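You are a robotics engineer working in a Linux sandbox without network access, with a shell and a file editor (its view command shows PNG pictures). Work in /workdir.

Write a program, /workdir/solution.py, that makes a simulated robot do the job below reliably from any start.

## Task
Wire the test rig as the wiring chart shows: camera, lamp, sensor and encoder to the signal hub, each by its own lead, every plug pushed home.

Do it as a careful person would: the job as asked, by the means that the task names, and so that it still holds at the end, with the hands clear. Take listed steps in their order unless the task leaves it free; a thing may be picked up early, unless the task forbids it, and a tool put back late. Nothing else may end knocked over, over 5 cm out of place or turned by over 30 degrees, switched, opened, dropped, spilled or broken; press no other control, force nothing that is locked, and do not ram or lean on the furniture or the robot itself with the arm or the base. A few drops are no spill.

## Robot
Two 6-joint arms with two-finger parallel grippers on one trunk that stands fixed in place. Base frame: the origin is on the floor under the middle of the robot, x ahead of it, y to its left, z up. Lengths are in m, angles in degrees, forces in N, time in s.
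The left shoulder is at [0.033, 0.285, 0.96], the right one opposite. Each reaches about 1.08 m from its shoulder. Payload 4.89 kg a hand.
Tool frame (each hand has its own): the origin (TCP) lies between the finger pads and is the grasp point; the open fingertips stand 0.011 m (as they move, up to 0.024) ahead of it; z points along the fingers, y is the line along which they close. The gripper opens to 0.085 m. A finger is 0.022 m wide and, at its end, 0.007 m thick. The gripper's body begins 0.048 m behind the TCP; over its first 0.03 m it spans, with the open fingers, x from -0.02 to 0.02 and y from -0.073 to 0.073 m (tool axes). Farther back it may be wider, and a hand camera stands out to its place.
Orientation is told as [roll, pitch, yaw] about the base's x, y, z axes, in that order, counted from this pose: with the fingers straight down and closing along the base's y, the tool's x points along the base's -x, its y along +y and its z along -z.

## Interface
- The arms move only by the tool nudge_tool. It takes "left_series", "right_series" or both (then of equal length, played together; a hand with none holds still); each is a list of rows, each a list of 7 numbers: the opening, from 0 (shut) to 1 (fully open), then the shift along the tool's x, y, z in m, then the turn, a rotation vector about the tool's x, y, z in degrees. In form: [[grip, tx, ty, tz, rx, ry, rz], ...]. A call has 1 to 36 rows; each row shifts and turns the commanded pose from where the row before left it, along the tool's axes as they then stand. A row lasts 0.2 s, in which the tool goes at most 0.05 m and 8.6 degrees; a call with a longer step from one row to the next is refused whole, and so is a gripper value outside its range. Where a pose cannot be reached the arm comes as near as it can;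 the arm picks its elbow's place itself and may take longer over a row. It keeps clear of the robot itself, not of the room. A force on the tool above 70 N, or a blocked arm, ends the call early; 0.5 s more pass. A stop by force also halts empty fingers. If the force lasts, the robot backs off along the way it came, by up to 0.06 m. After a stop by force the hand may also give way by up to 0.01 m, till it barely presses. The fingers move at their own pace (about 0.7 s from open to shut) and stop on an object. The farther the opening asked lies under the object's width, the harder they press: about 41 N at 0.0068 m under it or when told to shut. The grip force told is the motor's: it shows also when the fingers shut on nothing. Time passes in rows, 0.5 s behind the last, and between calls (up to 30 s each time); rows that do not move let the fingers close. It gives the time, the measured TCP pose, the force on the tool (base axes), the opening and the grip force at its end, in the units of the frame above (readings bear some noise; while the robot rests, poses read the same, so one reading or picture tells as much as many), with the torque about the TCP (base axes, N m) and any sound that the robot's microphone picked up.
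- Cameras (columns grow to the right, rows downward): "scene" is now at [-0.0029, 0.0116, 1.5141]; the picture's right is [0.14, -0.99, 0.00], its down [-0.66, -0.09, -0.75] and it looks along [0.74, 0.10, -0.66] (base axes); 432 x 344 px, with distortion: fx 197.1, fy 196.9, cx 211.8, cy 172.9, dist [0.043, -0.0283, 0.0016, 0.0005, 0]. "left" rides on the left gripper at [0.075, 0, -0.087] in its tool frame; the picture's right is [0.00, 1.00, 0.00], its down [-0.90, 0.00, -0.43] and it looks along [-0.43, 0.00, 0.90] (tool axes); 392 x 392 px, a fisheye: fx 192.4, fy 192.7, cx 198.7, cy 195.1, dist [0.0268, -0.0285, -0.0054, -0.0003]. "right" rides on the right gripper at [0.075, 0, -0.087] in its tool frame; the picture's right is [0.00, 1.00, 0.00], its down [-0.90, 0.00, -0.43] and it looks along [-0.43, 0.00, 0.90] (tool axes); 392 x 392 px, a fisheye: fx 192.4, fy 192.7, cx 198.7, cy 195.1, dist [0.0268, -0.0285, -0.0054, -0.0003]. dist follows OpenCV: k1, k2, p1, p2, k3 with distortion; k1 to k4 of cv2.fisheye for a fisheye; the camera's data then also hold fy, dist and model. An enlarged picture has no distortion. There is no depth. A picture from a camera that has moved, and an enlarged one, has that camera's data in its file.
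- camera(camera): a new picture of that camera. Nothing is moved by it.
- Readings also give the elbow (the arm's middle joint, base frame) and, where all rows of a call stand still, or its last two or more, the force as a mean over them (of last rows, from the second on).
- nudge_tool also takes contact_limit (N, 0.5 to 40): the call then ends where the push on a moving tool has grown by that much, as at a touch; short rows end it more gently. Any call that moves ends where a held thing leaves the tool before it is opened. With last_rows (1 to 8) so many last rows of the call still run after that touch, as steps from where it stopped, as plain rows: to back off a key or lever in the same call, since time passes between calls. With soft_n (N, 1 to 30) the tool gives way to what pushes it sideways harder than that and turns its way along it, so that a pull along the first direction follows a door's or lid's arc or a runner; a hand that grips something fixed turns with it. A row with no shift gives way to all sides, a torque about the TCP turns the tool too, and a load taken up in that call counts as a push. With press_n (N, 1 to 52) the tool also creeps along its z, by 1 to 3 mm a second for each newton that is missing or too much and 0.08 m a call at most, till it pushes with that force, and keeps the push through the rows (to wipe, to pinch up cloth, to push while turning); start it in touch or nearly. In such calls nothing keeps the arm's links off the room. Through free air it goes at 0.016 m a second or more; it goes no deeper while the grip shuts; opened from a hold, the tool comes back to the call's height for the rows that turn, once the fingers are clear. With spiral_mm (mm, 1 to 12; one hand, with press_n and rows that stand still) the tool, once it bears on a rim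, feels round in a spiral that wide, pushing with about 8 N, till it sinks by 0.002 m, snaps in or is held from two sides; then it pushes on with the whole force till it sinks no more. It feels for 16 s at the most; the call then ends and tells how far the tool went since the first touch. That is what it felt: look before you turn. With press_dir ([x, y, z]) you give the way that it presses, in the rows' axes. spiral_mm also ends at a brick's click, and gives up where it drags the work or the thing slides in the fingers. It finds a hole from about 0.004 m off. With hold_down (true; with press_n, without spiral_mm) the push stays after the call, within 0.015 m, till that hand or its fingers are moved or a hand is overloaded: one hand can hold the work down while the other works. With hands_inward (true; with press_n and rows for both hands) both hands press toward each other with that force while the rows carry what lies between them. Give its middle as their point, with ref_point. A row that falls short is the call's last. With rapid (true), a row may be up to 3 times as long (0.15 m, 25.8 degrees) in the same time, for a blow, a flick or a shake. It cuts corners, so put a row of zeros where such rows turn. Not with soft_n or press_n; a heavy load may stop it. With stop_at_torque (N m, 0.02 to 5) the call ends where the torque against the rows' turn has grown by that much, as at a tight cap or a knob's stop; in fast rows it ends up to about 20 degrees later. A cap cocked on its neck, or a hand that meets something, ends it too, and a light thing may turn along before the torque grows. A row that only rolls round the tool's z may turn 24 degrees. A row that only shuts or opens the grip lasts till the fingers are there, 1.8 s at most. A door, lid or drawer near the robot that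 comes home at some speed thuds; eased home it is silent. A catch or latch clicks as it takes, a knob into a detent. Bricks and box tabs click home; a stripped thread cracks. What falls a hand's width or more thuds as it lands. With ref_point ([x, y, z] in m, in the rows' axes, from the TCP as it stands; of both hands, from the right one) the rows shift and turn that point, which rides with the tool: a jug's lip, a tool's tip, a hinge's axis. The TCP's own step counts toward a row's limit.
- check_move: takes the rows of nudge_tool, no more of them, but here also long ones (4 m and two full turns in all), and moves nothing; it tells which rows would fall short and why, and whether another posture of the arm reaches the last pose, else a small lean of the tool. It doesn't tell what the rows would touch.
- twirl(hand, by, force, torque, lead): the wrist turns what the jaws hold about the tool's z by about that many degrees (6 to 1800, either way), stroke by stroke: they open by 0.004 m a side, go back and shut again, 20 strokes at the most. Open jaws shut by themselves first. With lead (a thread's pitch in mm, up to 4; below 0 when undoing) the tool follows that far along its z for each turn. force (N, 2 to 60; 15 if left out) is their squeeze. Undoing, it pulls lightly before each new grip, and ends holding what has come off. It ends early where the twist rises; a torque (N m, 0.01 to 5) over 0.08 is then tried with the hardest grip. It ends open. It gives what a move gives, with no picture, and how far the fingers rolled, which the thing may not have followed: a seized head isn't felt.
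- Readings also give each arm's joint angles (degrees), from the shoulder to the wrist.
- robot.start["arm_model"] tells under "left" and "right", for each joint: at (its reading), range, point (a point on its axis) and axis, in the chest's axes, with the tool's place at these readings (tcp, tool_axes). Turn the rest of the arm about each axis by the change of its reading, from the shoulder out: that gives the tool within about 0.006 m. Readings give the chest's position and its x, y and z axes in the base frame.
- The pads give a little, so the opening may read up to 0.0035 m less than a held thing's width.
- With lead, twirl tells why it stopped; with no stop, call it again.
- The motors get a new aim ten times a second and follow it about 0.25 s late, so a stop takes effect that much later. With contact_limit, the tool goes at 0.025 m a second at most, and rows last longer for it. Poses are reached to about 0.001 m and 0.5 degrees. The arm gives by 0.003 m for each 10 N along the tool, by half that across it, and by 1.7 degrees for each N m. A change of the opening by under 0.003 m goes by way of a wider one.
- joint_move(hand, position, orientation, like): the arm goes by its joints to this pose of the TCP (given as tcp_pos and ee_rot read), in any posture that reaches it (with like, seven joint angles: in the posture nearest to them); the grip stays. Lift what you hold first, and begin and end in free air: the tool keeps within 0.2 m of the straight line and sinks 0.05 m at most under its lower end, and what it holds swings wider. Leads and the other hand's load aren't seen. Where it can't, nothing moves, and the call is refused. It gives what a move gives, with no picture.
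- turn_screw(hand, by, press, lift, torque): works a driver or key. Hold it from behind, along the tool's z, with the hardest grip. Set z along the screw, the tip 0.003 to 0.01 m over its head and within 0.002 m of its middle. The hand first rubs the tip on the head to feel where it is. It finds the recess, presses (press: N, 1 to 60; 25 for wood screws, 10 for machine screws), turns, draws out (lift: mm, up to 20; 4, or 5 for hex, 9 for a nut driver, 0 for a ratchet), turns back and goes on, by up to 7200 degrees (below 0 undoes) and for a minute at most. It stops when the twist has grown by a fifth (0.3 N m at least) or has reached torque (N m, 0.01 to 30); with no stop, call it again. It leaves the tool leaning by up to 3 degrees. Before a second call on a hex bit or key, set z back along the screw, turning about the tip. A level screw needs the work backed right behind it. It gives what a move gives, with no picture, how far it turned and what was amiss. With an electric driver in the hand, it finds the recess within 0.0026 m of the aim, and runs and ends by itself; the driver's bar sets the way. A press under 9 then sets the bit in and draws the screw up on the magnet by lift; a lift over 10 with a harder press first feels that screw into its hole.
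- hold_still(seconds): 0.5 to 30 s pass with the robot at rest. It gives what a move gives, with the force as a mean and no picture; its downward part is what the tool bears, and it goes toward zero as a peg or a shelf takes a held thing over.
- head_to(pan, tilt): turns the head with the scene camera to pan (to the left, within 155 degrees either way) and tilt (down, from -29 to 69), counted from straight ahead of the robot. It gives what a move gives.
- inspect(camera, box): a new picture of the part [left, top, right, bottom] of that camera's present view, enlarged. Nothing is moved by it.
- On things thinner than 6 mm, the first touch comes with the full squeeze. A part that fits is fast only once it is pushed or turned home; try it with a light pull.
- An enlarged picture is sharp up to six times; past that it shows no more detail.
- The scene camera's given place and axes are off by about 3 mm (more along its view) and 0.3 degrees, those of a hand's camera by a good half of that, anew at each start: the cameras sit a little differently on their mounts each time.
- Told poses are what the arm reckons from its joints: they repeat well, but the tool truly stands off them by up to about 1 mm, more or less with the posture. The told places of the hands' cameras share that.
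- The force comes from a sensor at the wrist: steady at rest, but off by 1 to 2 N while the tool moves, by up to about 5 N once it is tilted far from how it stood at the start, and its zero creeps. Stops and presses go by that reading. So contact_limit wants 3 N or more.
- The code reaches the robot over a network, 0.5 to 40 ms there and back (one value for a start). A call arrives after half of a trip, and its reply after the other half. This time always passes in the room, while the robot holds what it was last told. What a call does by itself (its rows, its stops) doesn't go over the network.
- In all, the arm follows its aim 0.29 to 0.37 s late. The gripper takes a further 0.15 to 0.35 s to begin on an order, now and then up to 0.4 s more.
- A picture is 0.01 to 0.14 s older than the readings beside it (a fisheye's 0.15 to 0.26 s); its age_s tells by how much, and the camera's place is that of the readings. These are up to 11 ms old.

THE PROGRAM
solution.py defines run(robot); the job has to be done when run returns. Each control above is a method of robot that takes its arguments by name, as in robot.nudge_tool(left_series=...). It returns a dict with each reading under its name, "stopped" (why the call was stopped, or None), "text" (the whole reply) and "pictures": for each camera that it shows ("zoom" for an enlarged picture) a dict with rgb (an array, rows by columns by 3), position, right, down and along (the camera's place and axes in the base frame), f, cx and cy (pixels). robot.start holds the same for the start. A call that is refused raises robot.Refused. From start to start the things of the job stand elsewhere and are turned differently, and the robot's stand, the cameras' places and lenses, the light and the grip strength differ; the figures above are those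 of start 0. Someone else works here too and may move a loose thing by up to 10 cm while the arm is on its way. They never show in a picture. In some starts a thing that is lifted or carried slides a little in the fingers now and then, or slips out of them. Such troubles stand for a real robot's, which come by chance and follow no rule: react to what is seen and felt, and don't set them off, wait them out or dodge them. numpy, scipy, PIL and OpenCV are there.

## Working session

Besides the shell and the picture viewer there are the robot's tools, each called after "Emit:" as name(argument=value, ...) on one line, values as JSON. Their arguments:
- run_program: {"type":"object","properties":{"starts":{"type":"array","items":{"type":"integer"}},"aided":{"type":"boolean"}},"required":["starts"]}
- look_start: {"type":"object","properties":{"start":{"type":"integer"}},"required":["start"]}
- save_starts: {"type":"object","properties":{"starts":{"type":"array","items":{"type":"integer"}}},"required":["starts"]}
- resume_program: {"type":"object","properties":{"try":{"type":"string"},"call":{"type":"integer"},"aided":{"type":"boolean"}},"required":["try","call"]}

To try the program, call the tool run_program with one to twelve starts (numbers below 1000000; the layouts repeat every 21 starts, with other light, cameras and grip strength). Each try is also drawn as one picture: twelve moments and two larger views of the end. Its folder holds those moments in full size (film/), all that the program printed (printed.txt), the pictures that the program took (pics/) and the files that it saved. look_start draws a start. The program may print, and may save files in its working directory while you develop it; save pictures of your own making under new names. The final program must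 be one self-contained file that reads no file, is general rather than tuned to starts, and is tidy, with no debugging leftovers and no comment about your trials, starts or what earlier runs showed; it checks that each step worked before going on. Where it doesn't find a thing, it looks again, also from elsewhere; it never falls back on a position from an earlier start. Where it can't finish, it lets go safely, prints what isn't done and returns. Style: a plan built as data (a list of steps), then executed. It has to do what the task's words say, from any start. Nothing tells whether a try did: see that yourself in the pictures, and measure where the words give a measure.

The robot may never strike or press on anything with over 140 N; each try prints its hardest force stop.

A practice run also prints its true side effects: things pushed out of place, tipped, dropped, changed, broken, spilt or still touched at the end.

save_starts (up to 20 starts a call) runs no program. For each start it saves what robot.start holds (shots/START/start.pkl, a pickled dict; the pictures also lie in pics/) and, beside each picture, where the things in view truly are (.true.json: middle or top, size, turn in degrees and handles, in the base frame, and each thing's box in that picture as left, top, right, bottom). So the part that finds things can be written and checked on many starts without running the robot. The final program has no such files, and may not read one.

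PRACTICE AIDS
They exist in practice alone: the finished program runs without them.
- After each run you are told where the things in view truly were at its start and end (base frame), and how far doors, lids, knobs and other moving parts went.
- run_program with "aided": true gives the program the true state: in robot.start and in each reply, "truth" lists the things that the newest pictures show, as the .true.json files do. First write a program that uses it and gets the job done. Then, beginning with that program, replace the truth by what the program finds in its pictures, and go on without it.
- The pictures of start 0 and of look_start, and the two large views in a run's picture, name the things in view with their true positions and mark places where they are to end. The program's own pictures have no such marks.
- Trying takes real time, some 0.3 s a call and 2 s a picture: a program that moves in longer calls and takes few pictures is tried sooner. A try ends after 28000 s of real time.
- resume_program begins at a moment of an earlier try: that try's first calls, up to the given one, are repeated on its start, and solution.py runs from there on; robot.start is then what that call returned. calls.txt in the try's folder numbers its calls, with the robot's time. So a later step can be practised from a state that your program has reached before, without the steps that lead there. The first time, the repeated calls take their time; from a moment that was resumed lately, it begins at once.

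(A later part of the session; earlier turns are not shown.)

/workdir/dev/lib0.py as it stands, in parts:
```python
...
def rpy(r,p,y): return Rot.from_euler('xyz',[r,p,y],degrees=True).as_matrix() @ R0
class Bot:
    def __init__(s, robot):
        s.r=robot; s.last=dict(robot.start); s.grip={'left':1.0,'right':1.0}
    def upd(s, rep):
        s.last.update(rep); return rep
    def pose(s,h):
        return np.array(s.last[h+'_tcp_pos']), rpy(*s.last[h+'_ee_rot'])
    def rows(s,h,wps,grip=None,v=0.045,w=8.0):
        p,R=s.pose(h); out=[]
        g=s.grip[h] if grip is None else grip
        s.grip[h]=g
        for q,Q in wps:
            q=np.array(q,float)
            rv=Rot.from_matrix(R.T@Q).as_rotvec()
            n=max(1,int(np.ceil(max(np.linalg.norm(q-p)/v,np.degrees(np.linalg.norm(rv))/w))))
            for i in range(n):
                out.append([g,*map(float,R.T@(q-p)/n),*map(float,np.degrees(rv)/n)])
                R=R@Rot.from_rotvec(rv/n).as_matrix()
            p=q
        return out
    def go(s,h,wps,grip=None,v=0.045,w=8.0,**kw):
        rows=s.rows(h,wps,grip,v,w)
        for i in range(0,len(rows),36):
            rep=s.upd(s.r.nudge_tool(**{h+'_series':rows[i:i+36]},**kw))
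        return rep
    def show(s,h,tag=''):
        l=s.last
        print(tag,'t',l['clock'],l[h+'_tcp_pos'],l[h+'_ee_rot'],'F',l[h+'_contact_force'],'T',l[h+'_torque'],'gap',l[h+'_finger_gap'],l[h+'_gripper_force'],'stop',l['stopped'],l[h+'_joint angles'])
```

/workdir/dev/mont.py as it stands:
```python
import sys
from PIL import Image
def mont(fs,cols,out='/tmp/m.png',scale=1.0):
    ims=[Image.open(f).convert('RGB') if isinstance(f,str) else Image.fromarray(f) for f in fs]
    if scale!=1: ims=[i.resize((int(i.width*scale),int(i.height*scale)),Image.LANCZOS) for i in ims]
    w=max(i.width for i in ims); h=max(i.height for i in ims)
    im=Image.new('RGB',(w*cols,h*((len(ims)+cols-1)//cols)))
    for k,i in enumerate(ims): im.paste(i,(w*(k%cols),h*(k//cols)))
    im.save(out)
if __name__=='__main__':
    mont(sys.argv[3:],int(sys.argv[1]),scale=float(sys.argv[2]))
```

View /tmp/m.png

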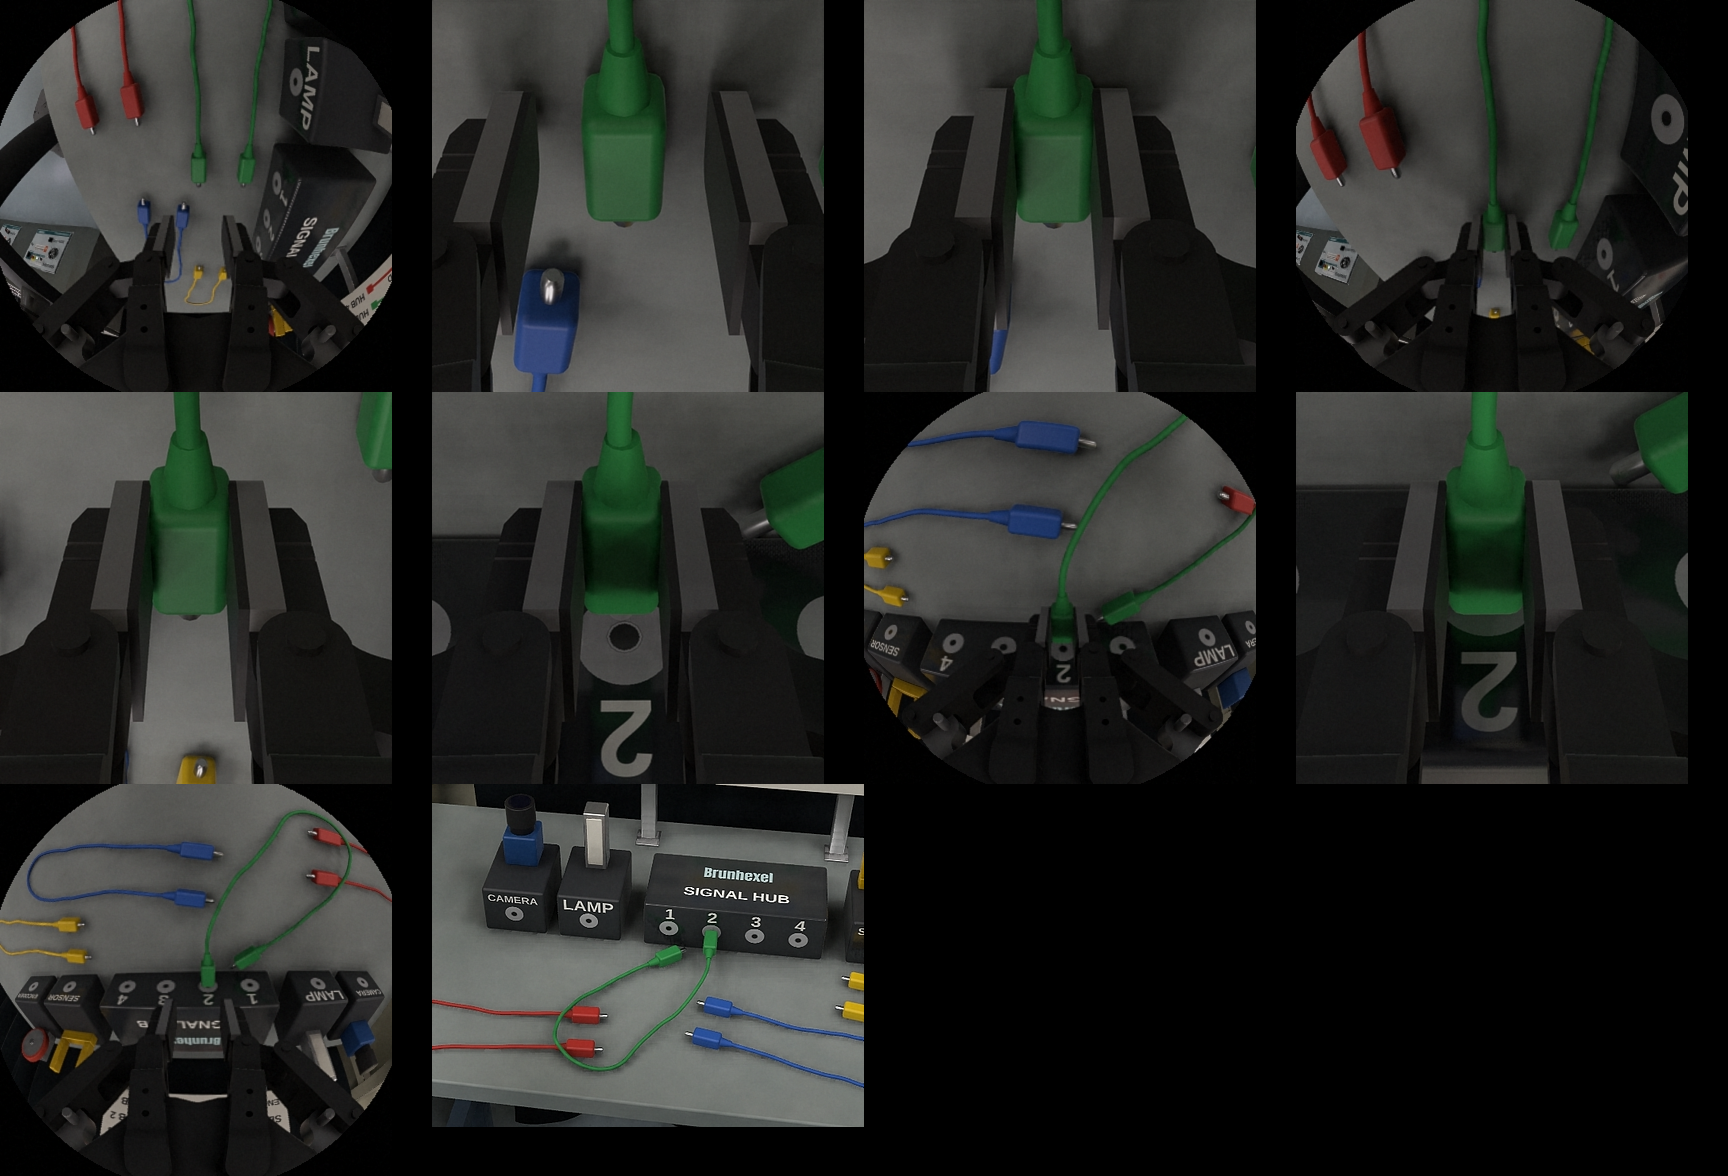

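```bash
cd /workdir && python3 - <<'EOF'
s=open('dev/lib0.py').read()
s=s.replace("s.grip={'left':1.0,'right':1.0}","s.grip={'left':1.0,'right':1.0}; s.cmd={h:s.pose(h) for h in s.grip}")
s=s.replace("p,R=s.pose(h); out=[]","p,R=s.cmd[h]; out=[]")
s=s.replace("            p=q\n","            p=q\n        s.cmd[h]=(p,R)\n")
s=s.replace("        return rep\n    def show","        if rep['stopped']: s.cmd[h]=s.pose(h)\n        return rep\n    def show")
s+='''
    def hand(s,h,g):
        s.grip[h]=g; return s.upd(s.r.nudge_tool(**{h+'_series':[[g,0,0,0,0,0,0]]}))
    def zoom(s,X,half,cam='scene'):
        p=s.r.start['pictures']['scene']
        c=(np.array(X)-p['position'])@np.stack([p['right'],p['down'],p['along']],1)
        u=c[0]/c[2]*p['f']+p['cx']; v=c[1]/c[2]*p['f']+p['cy']
        return s.r.inspect(camera='scene',box=[int(u-half),int(v-half*0.79),int(u+half),int(v+half*0.79)])
    def pick(s,h,c,yaw,th=15):
        d=np.array([np.cos(np.radians(yaw)),np.sin(np.radians(yaw)),0]); c=np.array([c[0],c[1],0.7475])+0.001*d
        R=rpy(0,-th,yaw)
        low=0.024*np.cos(np.radians(th))+0.011*abs(np.sin(np.radians(th)))
        tcp=c-0.002*d; tcp[2]=0.740+low+0.0005
        tcp-=d*(tcp[2]-c[2])*np.tan(np.radians(th))
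        s.go(h,[(tcp+[0,0,0.08],R),(tcp+[0,0,0.01],R)],grip=0.38)
        s.go(h,[(tcp,R)],contact_limit=5); s.show(h,'down')
        s.hand(h,0); s.show(h,'shut')
        p,Rm=s.pose(h)
        return tcp,R,Rm.T@(c+0.025*d-p)
'''
open('dev/lib0.py','w').write(s)
EOF
cat dev/lib0.py > solution.py; cat >> solution.py <<'EOF'
def run(robot):
    b=Bot(robot)
    h='left'
    b.go('right',[([0.55,-0.40,1.05],rpy(0,0,0))])
    tcp,R,tip=b.pick(h,[0.648,0.164],-87)
    for dz in (0.05,0.12,0.2,0.3,0.42):
        b.go(h,[(tcp+[0,0,dz],R)],v=0.025); b.show(h,'up')
        rep=b.zoom([0.65,0.2,0.76+dz/2],70)
        print([(t['name'],t['centre'],t.get('yaw'),t.get('tilt')) for t in rep['truth'] if 'red' in t['name']])
    b.go(h,[([0.65,0.0,tcp[2]+0.42],R)],v=0.025)
    rep=b.zoom([0.65,0.0,0.98],70)
    b.go(h,[([0.65,0.0,tcp[2]+0.30],R),([0.65,0.1,tcp[2]+0.15],R),([0.65,0.25,tcp[2]+0.002],R)],v=0.025)
    rep=b.zoom([0.65,0.15,0.78],60)
    b.hand(h,0.38)
    b.go(h,[([0.65,0.25,tcp[2]+0.1],R),([0.6,0.4,1.05],rpy(0,0,0))])
    rep=b.zoom([0.70,0.15,0.75],50)
    print([(t['name'],t['centre'],t.get('yaw'),t.get('tilt')) for t in rep['truth'] if 'red' in t['name']])
    b.go(h,[([0.55,0.15,1.0],rpy(0,0,0))])
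    b.go('right',[([0.55,-0.15,1.05],rpy(60,0,0))])
    b.go('right',[([0.55,-0.15,1.05],rpy(0,-60,90))])
    robot.camera(camera='right')
    robot.inspect(camera='right',box=[100,40,300,240])
    b.go(h,[([0.55,0.15,1.0],rpy(0,0,90))])
    robot.inspect(camera='right',box=[100,40,300,240])
    b.hand(h,1)
    robot.inspect(camera='right',box=[100,40,300,240])
EOF
```

```text
(no output)
```

Emit:
run_program(starts=[0], aided=true)

```text
start 0: the program ran to its end; ended at 40 s after 30 calls; force stops 0; side effects: none; picture: runs/006_start0/film.png
truly, at the start (base frame, m): blue lead middle [0.682, -0.098, 0.743]; blue plug middle [0.728, 0.022, 0.747], turned 170.0 degrees; blue plug middle [0.68, 0.031, 0.747], turned 170.0 degrees; yellow lead middle [0.745, -0.258, 0.743]; yellow plug middle [0.789, -0.137, 0.747], turned 171.0 degrees; yellow plug middle [0.742, -0.129, 0.747], turned 171.0 degrees; green lead middle [0.778, 0.22, 0.743]; green plug middle [0.75, 0.095, 0.747], turned -2.0 degrees; green plug middle [0.798, 0.093, 0.747], turned -2.0 degrees; red lead middle [0.665, 0.292, 0.743]; red plug middle [0.648, 0.164, 0.747], turned 3.0 degrees; red plug middle [0.696, 0.167, 0.747], turned 3.0 degrees
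truly, at the end (base frame, m): blue lead middle [0.682, -0.098, 0.743]; blue plug middle [0.728, 0.022, 0.747], turned 170.0 degrees; blue plug middle [0.68, 0.031, 0.747], turned 170.0 degrees; yellow lead middle [0.745, -0.258, 0.743]; yellow plug middle [0.789, -0.137, 0.747], turned 171.0 degrees; yellow plug middle [0.742, -0.129, 0.747], turned 171.0 degrees; green lead middle [0.778, 0.22, 0.743]; green plug middle [0.75, 0.095, 0.747], turned -2.0 degrees; green plug middle [0.798, 0.093, 0.747], turned -2.0 degrees; red lead middle [0.661, 0.336, 0.743]; red plug middle [0.648, 0.239, 0.748], turned 15.0 degrees; red plug middle [0.612, 0.204, 0.747], turned -26.0 degrees
down t 6.3 [0.6478, 0.1702, 0.7663] [0.2, -15.2, -87.2] F [-0.4, 0.3, 0.5] T [-0.01, -0.03, -0.02] gap 0.0324 0.1 stop None [5.1, 36.5, 0.0, 104.7, 143.5, 75.0, -81.8]
shut t 7.8 [0.6479, 0.1702, 0.7662] [0.2, -15.2, -87.2] F [-0.3, -0.1, 0.4] T [0.04, -0.02, -0.03] gap 0.0151 41.1 stop None [5.1, 36.5, 0.0, 104.7, 143.5, 75.0, -81.8]
up t 9.0 [0.6485, 0.1705, 0.8167] [0.1, -15.2, -87.2] F [-0.5, 0.3, -0.6] T [-0.03, -0.05, -0.03] gap 0.0151 41.2 stop None [5.1, 31.3, 0.0, 103.5, 137.1, 75.0, -81.8]
[('red lead', [0.666, 0.29, 0.756], None, None), ('red plug', [0.648, 0.165, 0.798], 3.0, 90), ('red plug', [0.696, 0.167, 0.747], 3.0, 90)]
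up t 10.3 [0.6475, 0.1708, 0.8867] [0.1, -15.2, -87.1] F [0.1, -0.3, -1.0] T [0.02, 0.04, -0.05] gap 0.0151 40.6 stop None [5.1, 25.0, 0.0, 100.7, 128.0, 75.0, -81.8]
[('red lead', [0.649, 0.281, 0.782], None, None), ('red plug', [0.647, 0.165, 0.868], 3.0, 90), ('red plug', [0.696, 0.167, 0.747], 3.0, 90)]
up t 11.7 [0.6475, 0.1705, 0.9666] [0.1, -15.2, -87.2] F [-0.6, -0.2, -0.8] T [0.02, -0.06, 0.0] gap 0.0151 40.3 stop None [5.1, 19.5, 0.0, 95.2, 117.0, 75.0, -81.8]
[('red lead', [0.636, 0.269, 0.828], None, None), ('red plug', [0.648, 0.165, 0.948], 3.0, 90), ('red plug', [0.712, 0.166, 0.747], 62.0, 90)]
up t 13.4 [0.6472, 0.1707, 1.0664] [0.2, -15.2, -87.2] F [-0.7, -0.6, -1.1] T [0.04, -0.08, -0.01] gap 0.0151 40.5 stop None [5.1, 15.4, 0.0, 85.5, 103.1, 75.0, -81.8]
[('red lead', [0.646, 0.257, 0.9], None, None), ('red plug', [0.647, 0.165, 1.047], 3.0, 90), ('red plug', [0.713, 0.162, 0.753], 109.0, 66)]
up t 15.1 [0.6474, 0.1704, 1.1856] [0.1, -15.2, -87.2] F [-0.6, 0.3, -0.8] T [-0.06, -0.08, -0.01] gap 0.0151 40.8 stop None [5.1, 14.8, 0.0, 68.7, 85.7, 75.0, -81.8]
[('red lead', [0.631, 0.246, 0.988], None, None), ('red plug', [0.648, 0.165, 1.167], 3.0, 90), ('red plug', [0.659, 0.241, 0.765], 175.0, 15)]
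[('red lead', [0.661, 0.336, 0.743], None, None), ('red plug', [0.648, 0.239, 0.748], 15.0, 88), ('red plug', [0.612, 0.204, 0.747], -26.0, 90)]
```

```bash
cd /workdir; python3 dev/mont.py 4 1 $(ls runs/006_start0/pics/*.png | tail -n +4)
```

```text
(no output)
```

View /tmp/m.png

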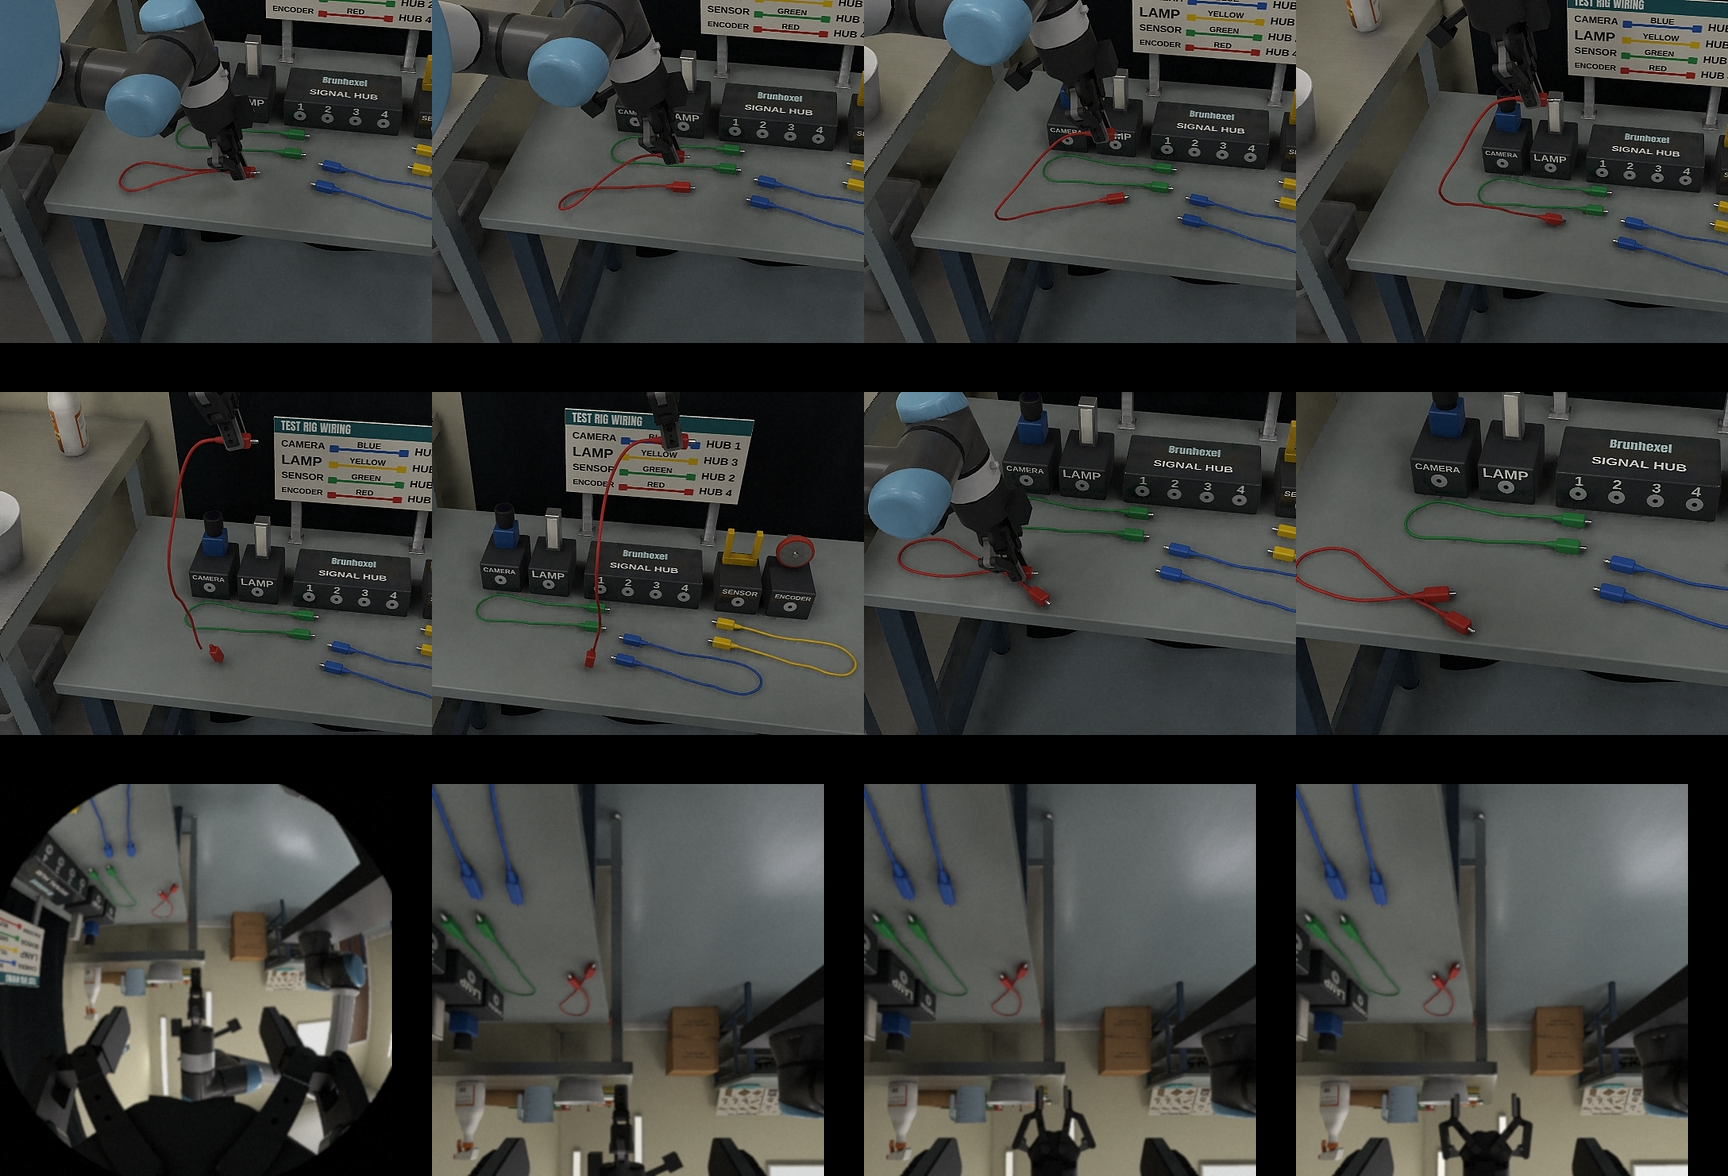

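```bash
cd /workdir && cat dev/lib0.py > solution.py; cat >> solution.py <<'EOF'
def run(robot):
    b=Bot(robot)
    rows={h+'_series':b.rows(h,[([0.50,s*0.42,1.15],rpy(0,0,0))]) for h,s in (('left',1),('right',-1))}
    n=max(map(len,rows.values()))
    for k in rows: rows[k]+=[[1,0,0,0,0,0,0]]*(n-len(rows[k]))
    b.upd(robot.nudge_tool(**rows))
    robot.camera(camera='scene')
    b.zoom([1.0,0,0.95],45)
    b.zoom([0.76,0.15,0.75],45)
    b.zoom([0.76,-0.15,0.75],45)
    b.go('left',[([0.72,0.12,0.95],rpy(0,0,0))])
    robot.camera(camera='left')
    robot.inspect(camera='left',box=[100,70,300,270])
EOF
```

```text
(no output)
```

Emit:
run_program(starts=[1,2,3,6,8,9,10,12,13,14,17,19])

```text
start 1: the program ran to its end; ended at 6 s after 8 calls; force stops 0; side effects: none; picture: runs/007_start1/film.png
truly, at the start (base frame, m): blue lead middle [0.73, -0.135, 0.743]; blue plug middle [0.776, -0.015, 0.747], turned 170.0 degrees; blue plug middle [0.729, -0.006, 0.747], turned 170.0 degrees; yellow lead middle [0.804, -0.239, 0.743]; yellow plug middle [0.825, -0.112, 0.747], turned -179.0 degrees; yellow plug middle [0.777, -0.113, 0.747], turned -179.0 degrees; green lead middle [0.826, 0.213, 0.743]; green plug middle [0.785, 0.091, 0.747], turned -8.0 degrees; green plug middle [0.833, 0.084, 0.747], turned -8.0 degrees; red lead middle [0.677, 0.324, 0.743]; red plug middle [0.7, 0.197, 0.747], turned 21.0 degrees; red plug middle [0.745, 0.214, 0.747], turned 21.0 degrees; wash bowl middle [0.75, 0.62, 0.938], turned 180.0 degrees
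truly, at the end (base frame, m): blue lead middle [0.73, -0.135, 0.743]; blue plug middle [0.776, -0.015, 0.747], turned 170.0 degrees; blue plug middle [0.729, -0.006, 0.747], turned 170.0 degrees; yellow lead middle [0.804, -0.239, 0.743]; yellow plug middle [0.825, -0.112, 0.747], turned -179.0 degrees; yellow plug middle [0.777, -0.113, 0.747], turned -179.0 degrees; green lead middle [0.826, 0.213, 0.743]; green plug middle [0.785, 0.091, 0.747], turned -8.0 degrees; green plug middle [0.833, 0.084, 0.747], turned -8.0 degrees; red lead middle [0.677, 0.324, 0.743]; red plug middle [0.7, 0.197, 0.747], turned 21.0 degrees; red plug middle [0.745, 0.214, 0.747], turned 21.0 degrees

start 2: the program ran to its end; ended at 6 s after 8 calls; force stops 0; side effects: none; picture: runs/007_start2/film.png
truly, at the start (base frame, m): blue lead middle [0.71, -0.076, 0.743]; blue plug middle [0.769, 0.038, 0.747], turned 163.0 degrees; blue plug middle [0.723, 0.052, 0.747], turned 163.0 degrees; yellow lead middle [0.823, -0.186, 0.743]; yellow plug middle [0.829, -0.056, 0.747], turned -167.0 degrees; yellow plug middle [0.782, -0.066, 0.747], turned -167.0 degrees; green lead middle [0.765, 0.306, 0.745]; green plug middle [0.777, 0.175, 0.747], turned 17.0 degrees; green plug middle [0.826, 0.196, 0.747], turned 13.0 degrees; red lead middle [0.744, 0.354, 0.744]; red plug middle [0.683, 0.239, 0.747], turned -15.0 degrees; red plug middle [0.731, 0.227, 0.747], turned -18.0 degrees; wash bowl middle [0.75, 0.67, 0.938], turned 180.0 degrees
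truly, at the end (base frame, m): blue lead middle [0.71, -0.076, 0.743]; blue plug middle [0.769, 0.038, 0.747], turned 163.0 degrees; blue plug middle [0.723, 0.052, 0.747], turned 163.0 degrees; yellow lead middle [0.823, -0.186, 0.743]; yellow plug middle [0.829, -0.056, 0.747], turned -167.0 degrees; yellow plug middle [0.782, -0.066, 0.747], turned -167.0 degrees; green lead middle [0.765, 0.306, 0.745]; green plug middle [0.777, 0.175, 0.747], turned 17.0 degrees; green plug middle [0.826, 0.196, 0.747], turned 13.0 degrees; red lead middle [0.744, 0.354, 0.744]; red plug middle [0.683, 0.239, 0.747], turned -15.0 degrees; red plug middle [0.731, 0.227, 0.747], turned -18.0 degrees

start 3: the program ran to its end; ended at 5 s after 8 calls; force stops 0; side effects: none; picture: runs/007_start3/film.png
truly, at the start (base frame, m): blue lead middle [0.715, -0.139, 0.743]; blue plug middle [0.723, -0.007, 0.747], turned -150.0 degrees; blue plug middle [0.681, -0.031, 0.747], turned -150.0 degrees; yellow lead middle [0.764, -0.285, 0.743]; yellow plug middle [0.791, -0.159, 0.747], turned 179.0 degrees; yellow plug middle [0.743, -0.158, 0.747], turned 179.0 degrees; green lead middle [0.689, 0.199, 0.743]; green plug middle [0.725, 0.082, 0.747], turned 35.0 degrees; green plug middle [0.773, 0.095, 0.747], turned 27.0 degrees; red lead middle [0.606, 0.236, 0.742]; red plug middle [0.669, 0.125, 0.747], turned 40.0 degrees; red plug middle [0.706, 0.155, 0.747], turned 38.0 degrees; wash bowl middle [0.7, 0.62, 0.938], turned 180.0 degrees
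truly, at the end (base frame, m): blue lead middle [0.715, -0.139, 0.743]; blue plug middle [0.723, -0.007, 0.747], turned -150.0 degrees; blue plug middle [0.681, -0.031, 0.747], turned -150.0 degrees; yellow lead middle [0.764, -0.285, 0.743]; yellow plug middle [0.791, -0.159, 0.747], turned 179.0 degrees; yellow plug middle [0.743, -0.158, 0.747], turned 179.0 degrees; green lead middle [0.689, 0.199, 0.743]; green plug middle [0.725, 0.082, 0.747], turned 35.0 degrees; green plug middle [0.773, 0.095, 0.747], turned 27.0 degrees; red lead middle [0.606, 0.236, 0.742]; red plug middle [0.669, 0.125, 0.747], turned 40.0 degrees; red plug middle [0.706, 0.155, 0.747], turned 38.0 degrees

start 6: the program ran to its end; ended at 5 s after 8 calls; force stops 0; side effects: none; picture: runs/007_start6/film.png
truly, at the start (base frame, m): blue lead middle [0.729, -0.121, 0.743]; blue plug middle [0.78, -0.002, 0.747], turned -166.0 degrees; blue plug middle [0.734, -0.013, 0.747], turned -166.0 degrees; yellow lead middle [0.789, -0.31, 0.743]; yellow plug middle [0.766, -0.179, 0.747], turned -147.0 degrees; yellow plug middle [0.726, -0.206, 0.747], turned -147.0 degrees; green lead middle [0.735, 0.205, 0.743]; green plug middle [0.734, 0.076, 0.747], turned 10.0 degrees; green plug middle [0.781, 0.085, 0.747], turned 10.0 degrees; red lead middle [0.631, 0.175, 0.743]; red plug middle [0.635, 0.046, 0.747], turned 13.0 degrees; red plug middle [0.682, 0.057, 0.747], turned 13.0 degrees; wash bowl middle [0.7, 0.57, 0.938], turned 180.0 degrees
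truly, at the end (base frame, m): blue lead middle [0.729, -0.121, 0.743]; blue plug middle [0.78, -0.002, 0.747], turned -166.0 degrees; blue plug middle [0.734, -0.013, 0.747], turned -166.0 degrees; yellow lead middle [0.789, -0.31, 0.743]; yellow plug middle [0.766, -0.179, 0.747], turned -147.0 degrees; yellow plug middle [0.726, -0.206, 0.747], turned -147.0 degrees; green lead middle [0.735, 0.205, 0.743]; green plug middle [0.734, 0.076, 0.747], turned 10.0 degrees; green plug middle [0.781, 0.085, 0.747], turned 10.0 degrees; red lead middle [0.631, 0.175, 0.743]; red plug middle [0.635, 0.046, 0.747], turned 13.0 degrees; red plug middle [0.682, 0.057, 0.747], turned 13.0 degrees

start 8: the program ran to its end; ended at 6 s after 8 calls; force stops 0; side effects: none; picture: runs/007_start8/film.png
truly, at the start (base frame, m): blue lead middle [0.633, -0.077, 0.743]; blue plug middle [0.704, 0.031, 0.747], turned 157.0 degrees; blue plug middle [0.66, 0.05, 0.747], turned 157.0 degrees; yellow lead middle [0.781, -0.082, 0.743]; yellow plug middle [0.801, 0.045, 0.747], turned -178.0 degrees; yellow plug middle [0.753, 0.044, 0.747], turned -178.0 degrees; green lead middle [0.751, 0.326, 0.743]; green plug middle [0.724, 0.2, 0.747], turned -2.0 degrees; green plug middle [0.772, 0.199, 0.747], turned -2.0 degrees; red lead middle [0.686, 0.25, 0.743]; red plug middle [0.659, 0.127, 0.747], turned -8.0 degrees; red plug middle [0.706, 0.121, 0.747], turned -8.0 degrees; wash bowl middle [0.7, 0.67, 0.938], turned 180.0 degrees
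truly, at the end (base frame, m): blue lead middle [0.633, -0.077, 0.743]; blue plug middle [0.704, 0.031, 0.747], turned 157.0 degrees; blue plug middle [0.66, 0.05, 0.747], turned 157.0 degrees; yellow lead middle [0.781, -0.082, 0.743]; yellow plug middle [0.801, 0.045, 0.747], turned -178.0 degrees; yellow plug middle [0.753, 0.044, 0.747], turned -178.0 degrees; green lead middle [0.751, 0.326, 0.743]; green plug middle [0.724, 0.2, 0.747], turned -2.0 degrees; green plug middle [0.772, 0.199, 0.747], turned -2.0 degrees; red lead middle [0.686, 0.25, 0.743]; red plug middle [0.659, 0.127, 0.747], turned -8.0 degrees; red plug middle [0.706, 0.121, 0.747], turned -8.0 degrees

start 9: the program ran to its end; ended at 6 s after 8 calls; force stops 0; side effects: none; picture: runs/007_start9/film.png
truly, at the start (base frame, m): blue lead middle [0.676, -0.124, 0.743]; blue plug middle [0.673, 0.005, 0.747], turned -167.0 degrees; blue plug middle [0.625, -0.005, 0.747], turned -167.0 degrees; yellow lead middle [0.738, -0.237, 0.744]; yellow plug middle [0.771, -0.111, 0.747], turned 176.0 degrees; yellow plug middle [0.714, -0.11, 0.75], turned 176.0 degrees; green lead middle [0.765, 0.208, 0.744]; green plug middle [0.736, 0.087, 0.747], turned -11.0 degrees; green plug middle [0.783, 0.078, 0.747], turned -11.0 degrees; red lead middle [0.744, 0.291, 0.743]; red plug middle [0.666, 0.188, 0.747], turned -27.0 degrees; red plug middle [0.709, 0.167, 0.747], turned -27.0 degrees; wash bowl middle [0.7, 0.62, 0.938], turned 180.0 degrees
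truly, at the end (base frame, m): blue lead middle [0.676, -0.124, 0.743]; blue plug middle [0.673, 0.005, 0.747], turned -167.0 degrees; blue plug middle [0.625, -0.005, 0.747], turned -167.0 degrees; yellow lead middle [0.738, -0.237, 0.744]; yellow plug middle [0.771, -0.111, 0.747], turned 176.0 degrees; yellow plug middle [0.714, -0.11, 0.75], turned 176.0 degrees; green lead middle [0.765, 0.208, 0.744]; green plug middle [0.736, 0.087, 0.747], turned -11.0 degrees; green plug middle [0.783, 0.078, 0.747], turned -11.0 degrees; red lead middle [0.744, 0.291, 0.743]; red plug middle [0.666, 0.188, 0.747], turned -27.0 degrees; red plug middle [0.709, 0.167, 0.747], turned -27.0 degrees

start 10: the program ran to its end; ended at 6 s after 8 calls; force stops 0; side effects: none; picture: runs/007_start10/film.png
truly, at the start (base frame, m): blue lead middle [0.619, -0.286, 0.743]; blue plug middle [0.682, -0.173, 0.747], turned 161.0 degrees; blue plug middle [0.637, -0.158, 0.747], turned 161.0 degrees; yellow lead middle [0.721, -0.271, 0.743]; yellow plug middle [0.78, -0.157, 0.747], turned 164.0 degrees; yellow plug middle [0.734, -0.143, 0.747], turned 164.0 degrees; green lead middle [0.787, 0.172, 0.743]; green plug middle [0.733, 0.066, 0.747], turned -31.0 degrees; green plug middle [0.774, 0.041, 0.747], turned -31.0 degrees; red lead middle [0.597, 0.279, 0.741]; red plug middle [0.634, 0.155, 0.747], turned 27.0 degrees; red plug middle [0.677, 0.178, 0.747], turned 27.0 degrees; wash bowl middle [0.7, 0.62, 0.938], turned 180.0 degrees
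truly, at the end (base frame, m): blue lead middle [0.619, -0.286, 0.743]; blue plug middle [0.682, -0.173, 0.747], turned 161.0 degrees; blue plug middle [0.637, -0.158, 0.747], turned 161.0 degrees; yellow lead middle [0.721, -0.271, 0.743]; yellow plug middle [0.78, -0.157, 0.747], turned 164.0 degrees; yellow plug middle [0.734, -0.143, 0.747], turned 164.0 degrees; green lead middle [0.787, 0.172, 0.743]; green plug middle [0.733, 0.066, 0.747], turned -31.0 degrees; green plug middle [0.774, 0.041, 0.747], turned -31.0 degrees; red lead middle [0.597, 0.279, 0.741]; red plug middle [0.634, 0.155, 0.747], turned 27.0 degrees; red plug middle [0.677, 0.178, 0.747], turned 27.0 degrees

start 12: the program ran to its end; ended at 6 s after 8 calls; force stops 0; side effects: none; picture: runs/007_start12/film.png
truly, at the start (base frame, m): blue lead middle [0.733, -0.142, 0.743]; blue plug middle [0.749, -0.012, 0.747], turned -171.0 degrees; blue plug middle [0.702, -0.02, 0.747], turned -171.0 degrees; yellow lead middle [0.822, -0.209, 0.743]; yellow plug middle [0.816, -0.08, 0.747], turned -166.0 degrees; yellow plug middle [0.769, -0.091, 0.747], turned -166.0 degrees; green lead middle [0.829, 0.161, 0.744]; green plug middle [0.763, 0.058, 0.747], turned -33.0 degrees; green plug middle [0.803, 0.032, 0.747], turned -33.0 degrees; red lead middle [0.785, 0.242, 0.743]; red plug middle [0.687, 0.158, 0.747], turned -38.0 degrees; red plug middle [0.725, 0.128, 0.747], turned -38.0 degrees; wash bowl middle [0.75, 0.67, 0.938], turned 180.0 degrees
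truly, at the end (base frame, m): blue lead middle [0.733, -0.142, 0.743]; blue plug middle [0.749, -0.012, 0.747], turned -171.0 degrees; blue plug middle [0.702, -0.02, 0.747], turned -171.0 degrees; yellow lead middle [0.822, -0.209, 0.743]; yellow plug middle [0.816, -0.08, 0.747], turned -166.0 degrees; yellow plug middle [0.769, -0.091, 0.747], turned -166.0 degrees; green lead middle [0.829, 0.161, 0.744]; green plug middle [0.763, 0.058, 0.747], turned -33.0 degrees; green plug middle [0.803, 0.032, 0.747], turned -33.0 degrees; red lead middle [0.785, 0.242, 0.743]; red plug middle [0.687, 0.158, 0.747], turned -38.0 degrees; red plug middle [0.725, 0.128, 0.747], turned -38.0 degrees

start 13: the program ran to its end; ended at 5 s after 8 calls; force stops 0; side effects: none; picture: runs/007_start13/film.png
truly, at the start (base frame, m): blue lead middle [0.754, -0.076, 0.744]; blue plug middle [0.835, 0.026, 0.747], turned 156.0 degrees; blue plug middle [0.791, 0.045, 0.747], turned 156.0 degrees; yellow lead middle [0.767, -0.197, 0.743]; yellow plug middle [0.798, -0.072, 0.747], turned 177.0 degrees; yellow plug middle [0.75, -0.069, 0.747], turned 177.0 degrees; green lead middle [0.831, 0.298, 0.743]; green plug middle [0.794, 0.176, 0.747], turned -11.0 degrees; green plug middle [0.841, 0.168, 0.747], turned -11.0 degrees; red lead middle [0.68, 0.175, 0.743]; red plug middle [0.665, 0.047, 0.747], turned 4.0 degrees; red plug middle [0.713, 0.051, 0.747], turned 4.0 degrees
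truly, at the end (base frame, m): blue lead middle [0.754, -0.076, 0.744]; blue plug middle [0.835, 0.026, 0.747], turned 156.0 degrees; blue plug middle [0.791, 0.045, 0.747], turned 156.0 degrees; yellow lead middle [0.767, -0.197, 0.743]; yellow plug middle [0.798, -0.072, 0.747], turned 177.0 degrees; yellow plug middle [0.75, -0.069, 0.747], turned 177.0 degrees; green lead middle [0.831, 0.298, 0.743]; green plug middle [0.794, 0.176, 0.747], turned -11.0 degrees; green plug middle [0.841, 0.168, 0.747], turned -11.0 degrees; red lead middle [0.68, 0.175, 0.743]; red plug middle [0.665, 0.047, 0.747], turned 4.0 degrees; red plug middle [0.713, 0.051, 0.747], turned 4.0 degrees

start 14: the program ran to its end; ended at 6 s after 8 calls; force stops 0; side effects: none; picture: runs/007_start14/film.png
truly, at the start (base frame, m): blue lead middle [0.683, -0.192, 0.743]; blue plug middle [0.686, -0.063, 0.747], turned -171.0 degrees; blue plug middle [0.639, -0.071, 0.747], turned -171.0 degrees; yellow lead middle [0.76, -0.139, 0.743]; yellow plug middle [0.776, -0.011, 0.747], turned -176.0 degrees; yellow plug middle [0.728, -0.014, 0.747], turned -176.0 degrees; green lead middle [0.703, 0.277, 0.743]; green plug middle [0.732, 0.152, 0.747], turned 24.0 degrees; green plug middle [0.776, 0.171, 0.747], turned 24.0 degrees; red lead middle [0.714, 0.188, 0.748]; red plug middle [0.637, 0.087, 0.747], turned -26.0 degrees; red plug middle [0.681, 0.066, 0.747], turned -26.0 degrees; wash bowl middle [0.7, 0.62, 0.938], turned 180.0 degrees; measuring jug middle [0.9, 0.75, 0.972], turned 20.0 degrees
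truly, at the end (base frame, m): blue lead middle [0.683, -0.192, 0.743]; blue plug middle [0.686, -0.063, 0.747], turned -171.0 degrees; blue plug middle [0.639, -0.071, 0.747], turned -171.0 degrees; yellow lead middle [0.76, -0.139, 0.743]; yellow plug middle [0.776, -0.011, 0.747], turned -176.0 degrees; yellow plug middle [0.728, -0.014, 0.747], turned -176.0 degrees; green lead middle [0.703, 0.277, 0.743]; green plug middle [0.732, 0.152, 0.747], turned 24.0 degrees; green plug middle [0.776, 0.171, 0.747], turned 24.0 degrees; red lead middle [0.714, 0.188, 0.748]; red plug middle [0.637, 0.087, 0.747], turned -26.0 degrees; red plug middle [0.681, 0.066, 0.747], turned -26.0 degrees

start 17: the program ran to its end; ended at 5 s after 8 calls; force stops 0; side effects: none; picture: runs/007_start17/film.png
truly, at the start (base frame, m): blue lead middle [0.751, -0.074, 0.743]; blue plug middle [0.767, 0.055, 0.747], turned -171.0 degrees; blue plug middle [0.72, 0.048, 0.747], turned -171.0 degrees; yellow lead middle [0.839, -0.166, 0.743]; yellow plug middle [0.84, -0.034, 0.747], turned -159.0 degrees; yellow plug middle [0.795, -0.051, 0.747], turned -159.0 degrees; green lead middle [0.81, 0.273, 0.745]; green plug middle [0.793, 0.151, 0.748], turned 6.0 degrees; green plug middle [0.839, 0.143, 0.747], turned 4.0 degrees; red lead middle [0.78, 0.272, 0.743]; red plug middle [0.704, 0.169, 0.747], turned -26.0 degrees; red plug middle [0.746, 0.148, 0.747], turned -21.0 degrees; wash bowl middle [0.75, 0.67, 0.938], turned 180.0 degrees
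truly, at the end (base frame, m): blue lead middle [0.751, -0.074, 0.743]; blue plug middle [0.767, 0.055, 0.747], turned -171.0 degrees; blue plug middle [0.72, 0.048, 0.747], turned -171.0 degrees; yellow lead middle [0.839, -0.166, 0.743]; yellow plug middle [0.84, -0.034, 0.747], turned -159.0 degrees; yellow plug middle [0.795, -0.051, 0.747], turned -159.0 degrees; green lead middle [0.81, 0.273, 0.745]; green plug middle [0.793, 0.151, 0.748], turned 6.0 degrees; green plug middle [0.839, 0.143, 0.747], turned 4.0 degrees; red lead middle [0.78, 0.272, 0.743]; red plug middle [0.704, 0.169, 0.747], turned -26.0 degrees; red plug middle [0.746, 0.148, 0.747], turned -21.0 degrees

start 19: the program ran to its end; ended at 4 s after 8 calls; force stops 0; side effects: none; picture: runs/007_start19/film.png
truly, at the start (base frame, m): blue lead middle [0.76, -0.357, 0.743]; blue plug middle [0.754, -0.229, 0.747], turned -167.0 degrees; blue plug middle [0.707, -0.24, 0.747], turned -167.0 degrees; yellow lead middle [0.772, -0.202, 0.744]; yellow plug middle [0.835, -0.094, 0.747], turned 156.0 degrees; yellow plug middle [0.791, -0.074, 0.747], turned 156.0 degrees; green lead middle [0.778, 0.191, 0.743]; green plug middle [0.782, 0.062, 0.747], turned 12.0 degrees; green plug middle [0.828, 0.072, 0.747], turned 12.0 degrees; red lead middle [0.757, 0.056, 0.744]; red plug middle [0.682, -0.047, 0.747], turned -26.0 degrees; red plug middle [0.725, -0.067, 0.747], turned -26.0 degrees; wash bowl middle [0.75, 0.57, 0.938], turned 180.0 degrees
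truly, at the end (base frame, m): blue lead middle [0.76, -0.357, 0.743]; blue plug middle [0.754, -0.229, 0.747], turned -167.0 degrees; blue plug middle [0.707, -0.24, 0.747], turned -167.0 degrees; yellow lead middle [0.772, -0.202, 0.744]; yellow plug middle [0.835, -0.094, 0.747], turned 156.0 degrees; yellow plug middle [0.791, -0.074, 0.747], turned 156.0 degrees; green lead middle [0.778, 0.191, 0.743]; green plug middle [0.782, 0.062, 0.747], turned 12.0 degrees; green plug middle [0.828, 0.072, 0.747], turned 12.0 degrees; red lead middle [0.757, 0.056, 0.744]; red plug middle [0.682, -0.047, 0.747], turned -26.0 degrees; red plug middle [0.725, -0.067, 0.747], turned -26.0 degrees
```

```bash
cd /workdir; ls runs; ls runs/007*/pics; python3 -c "import mujoco; print(mujoco.__version__)"
```

```text
002_start1
003_start0
004_start0
005_start0
006_start0
007_start1
007_start10
007_start12
007_start13
007_start14
007_start17
007_start19
007_start2
007_start3
007_start6
007_start8
007_start9
runs/007_start1/pics:
000_left.json
000_left.png
000_right.json
000_right.png
000_scene.json
000_scene.png
002_scene.json
002_scene.png
003_zoom.json
003_zoom.png
004_zoom.json
004_zoom.png
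005_zoom.json
005_zoom.png
007_left.json
007_left.png
008_zoom.json
008_zoom.png

runs/007_start10/pics:
000_left.json
000_left.png
000_right.json
000_right.png
000_scene.json
000_scene.png
002_scene.json
002_scene.png
003_zoom.json
003_zoom.png
004_zoom.json
004_zoom.png
005_zoom.json
005_zoom.png
007_left.json
007_left.png
008_zoom.json
008_zoom.png

runs/007_start12/pics:
000_left.json
000_left.png
000_right.json
000_right.png
000_scene.json
000_scene.png
002_scene.json
002_scene.png
003_zoom.json
003_zoom.png
004_zoom.json
004_zoom.png
005_zoom.json
005_zoom.png
007_left.json
007_left.png
008_zoom.json
008_zoom.png

runs/007_start13/pics:
000_left.json
000_left.png
000_right.json
000_right.png
000_scene.json
000_scene.png
002_scene.json
002_scene.png
003_zoom.json
003_zoom.png
004_zoom.json
004_zoom.png
005_zoom.json
005_zoom.png
007_left.json
007_left.png
008_zoom.json
008_zoom.png

runs/007_start14/pics:
000_left.json
000_left.png
000_right.json
000_right.png
000_scene.json
000_scene.png
002_scene.json
002_scene.png
003_zoom.json
003_zoom.png
004_zoom.json
004_zoom.png
005_zoom.json
005_zoom.png
007_left.json
007_left.png
008_zoom.json
008_zoom.png

runs/007_start17/pics:
000_left.json
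000_left.png
000_right.json
000_right.png
000_scene.json
000_scene.png
002_scene.json
002_scene.png
003_zoom.json
003_zoom.png
004_zoom.json
004_zoom.png
005_zoom.json
005_zoom.png
007_left.json
007_left.png
008_zoom.json
008_zoom.png

runs/007_start19/pics:
000_left.json
000_left.png
000_right.json
000_right.png
000_scene.json
000_scene.png
002_scene.json
002_scene.png
003_zoom.json
003_zoom.png
004_zoom.json
004_zoom.png
005_zoom.json
005_zoom.png
007_left.json
007_left.png
008_zoom.json
008_zoom.png

runs/007_start2/pics:
000_left.json
000_left.png
000_right.json
000_right.png
000_scene.json
000_scene.png
002_scene.json
002_scene.png
003_zoom.json
003_zoom.png
004_zoom.json
004_zoom.png
005_zoom.json
005_zoom.png
007_left.json
007_left.png
008_zoom.json
008_zoom.png

runs/007_start3/pics:
000_left.json
000_left.png
000_right.json
000_right.png
000_scene.json
000_scene.png
002_scene.json
002_scene.png
003_zoom.json
003_zoom.png
004_zoom.json
004_zoom.png
005_zoom.json
005_zoom.png
007_left.json
007_left.png
008_zoom.json
008_zoom.png

runs/007_start6/pics:
000_left.json
000_left.png
000_right.json
000_right.png
000_scene.json
000_scene.png
002_scene.json
002_scene.png
003_zoom.json
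003_zoom.png
004_zoom.json
004_zoom.png
005_zoom.json
005_zoom.png
007_left.json
007_left.png
008_zoom.json
008_zoom.png

runs/007_start8/pics:
000_left.json
000_left.png
000_right.json
000_right.png
000_scene.json
000_scene.png
002_scene.json
002_scene.png
003_zoom.json
003_zoom.png
004_zoom.json
004_zoom.png
005_zoom.json
005_zoom.png
007_left.json
007_left.png
008_zoom.json
008_zoom.png

runs/007_start9/pics:
000_left.json
000_left.png
000_right.json
000_right.png
000_scene.json
000_scene.png
002_scene.json
002_scene.png
003_zoom.json
003_zoom.png
004_zoom.json
004_zoom.png
005_zoom.json
005_zoom.png
007_left.json
007_left.png
008_zoom.json
008_zoom.png
3.10.0
```

```bash
cd /workdir && python3 dev/mont.py 4 0.9 $(ls runs/007_*/pics/003_zoom.png); python3 -c "
import sys; sys.path.insert(0,'dev')
from mont import mont
mont([f'runs/007_start{s}/pics/{n}.png' for s in (2,9,17) for n in ('004_zoom','005_zoom','007_left','008_zoom')],4,'/tmp/m2.png')"
```

```text
(no output)
```

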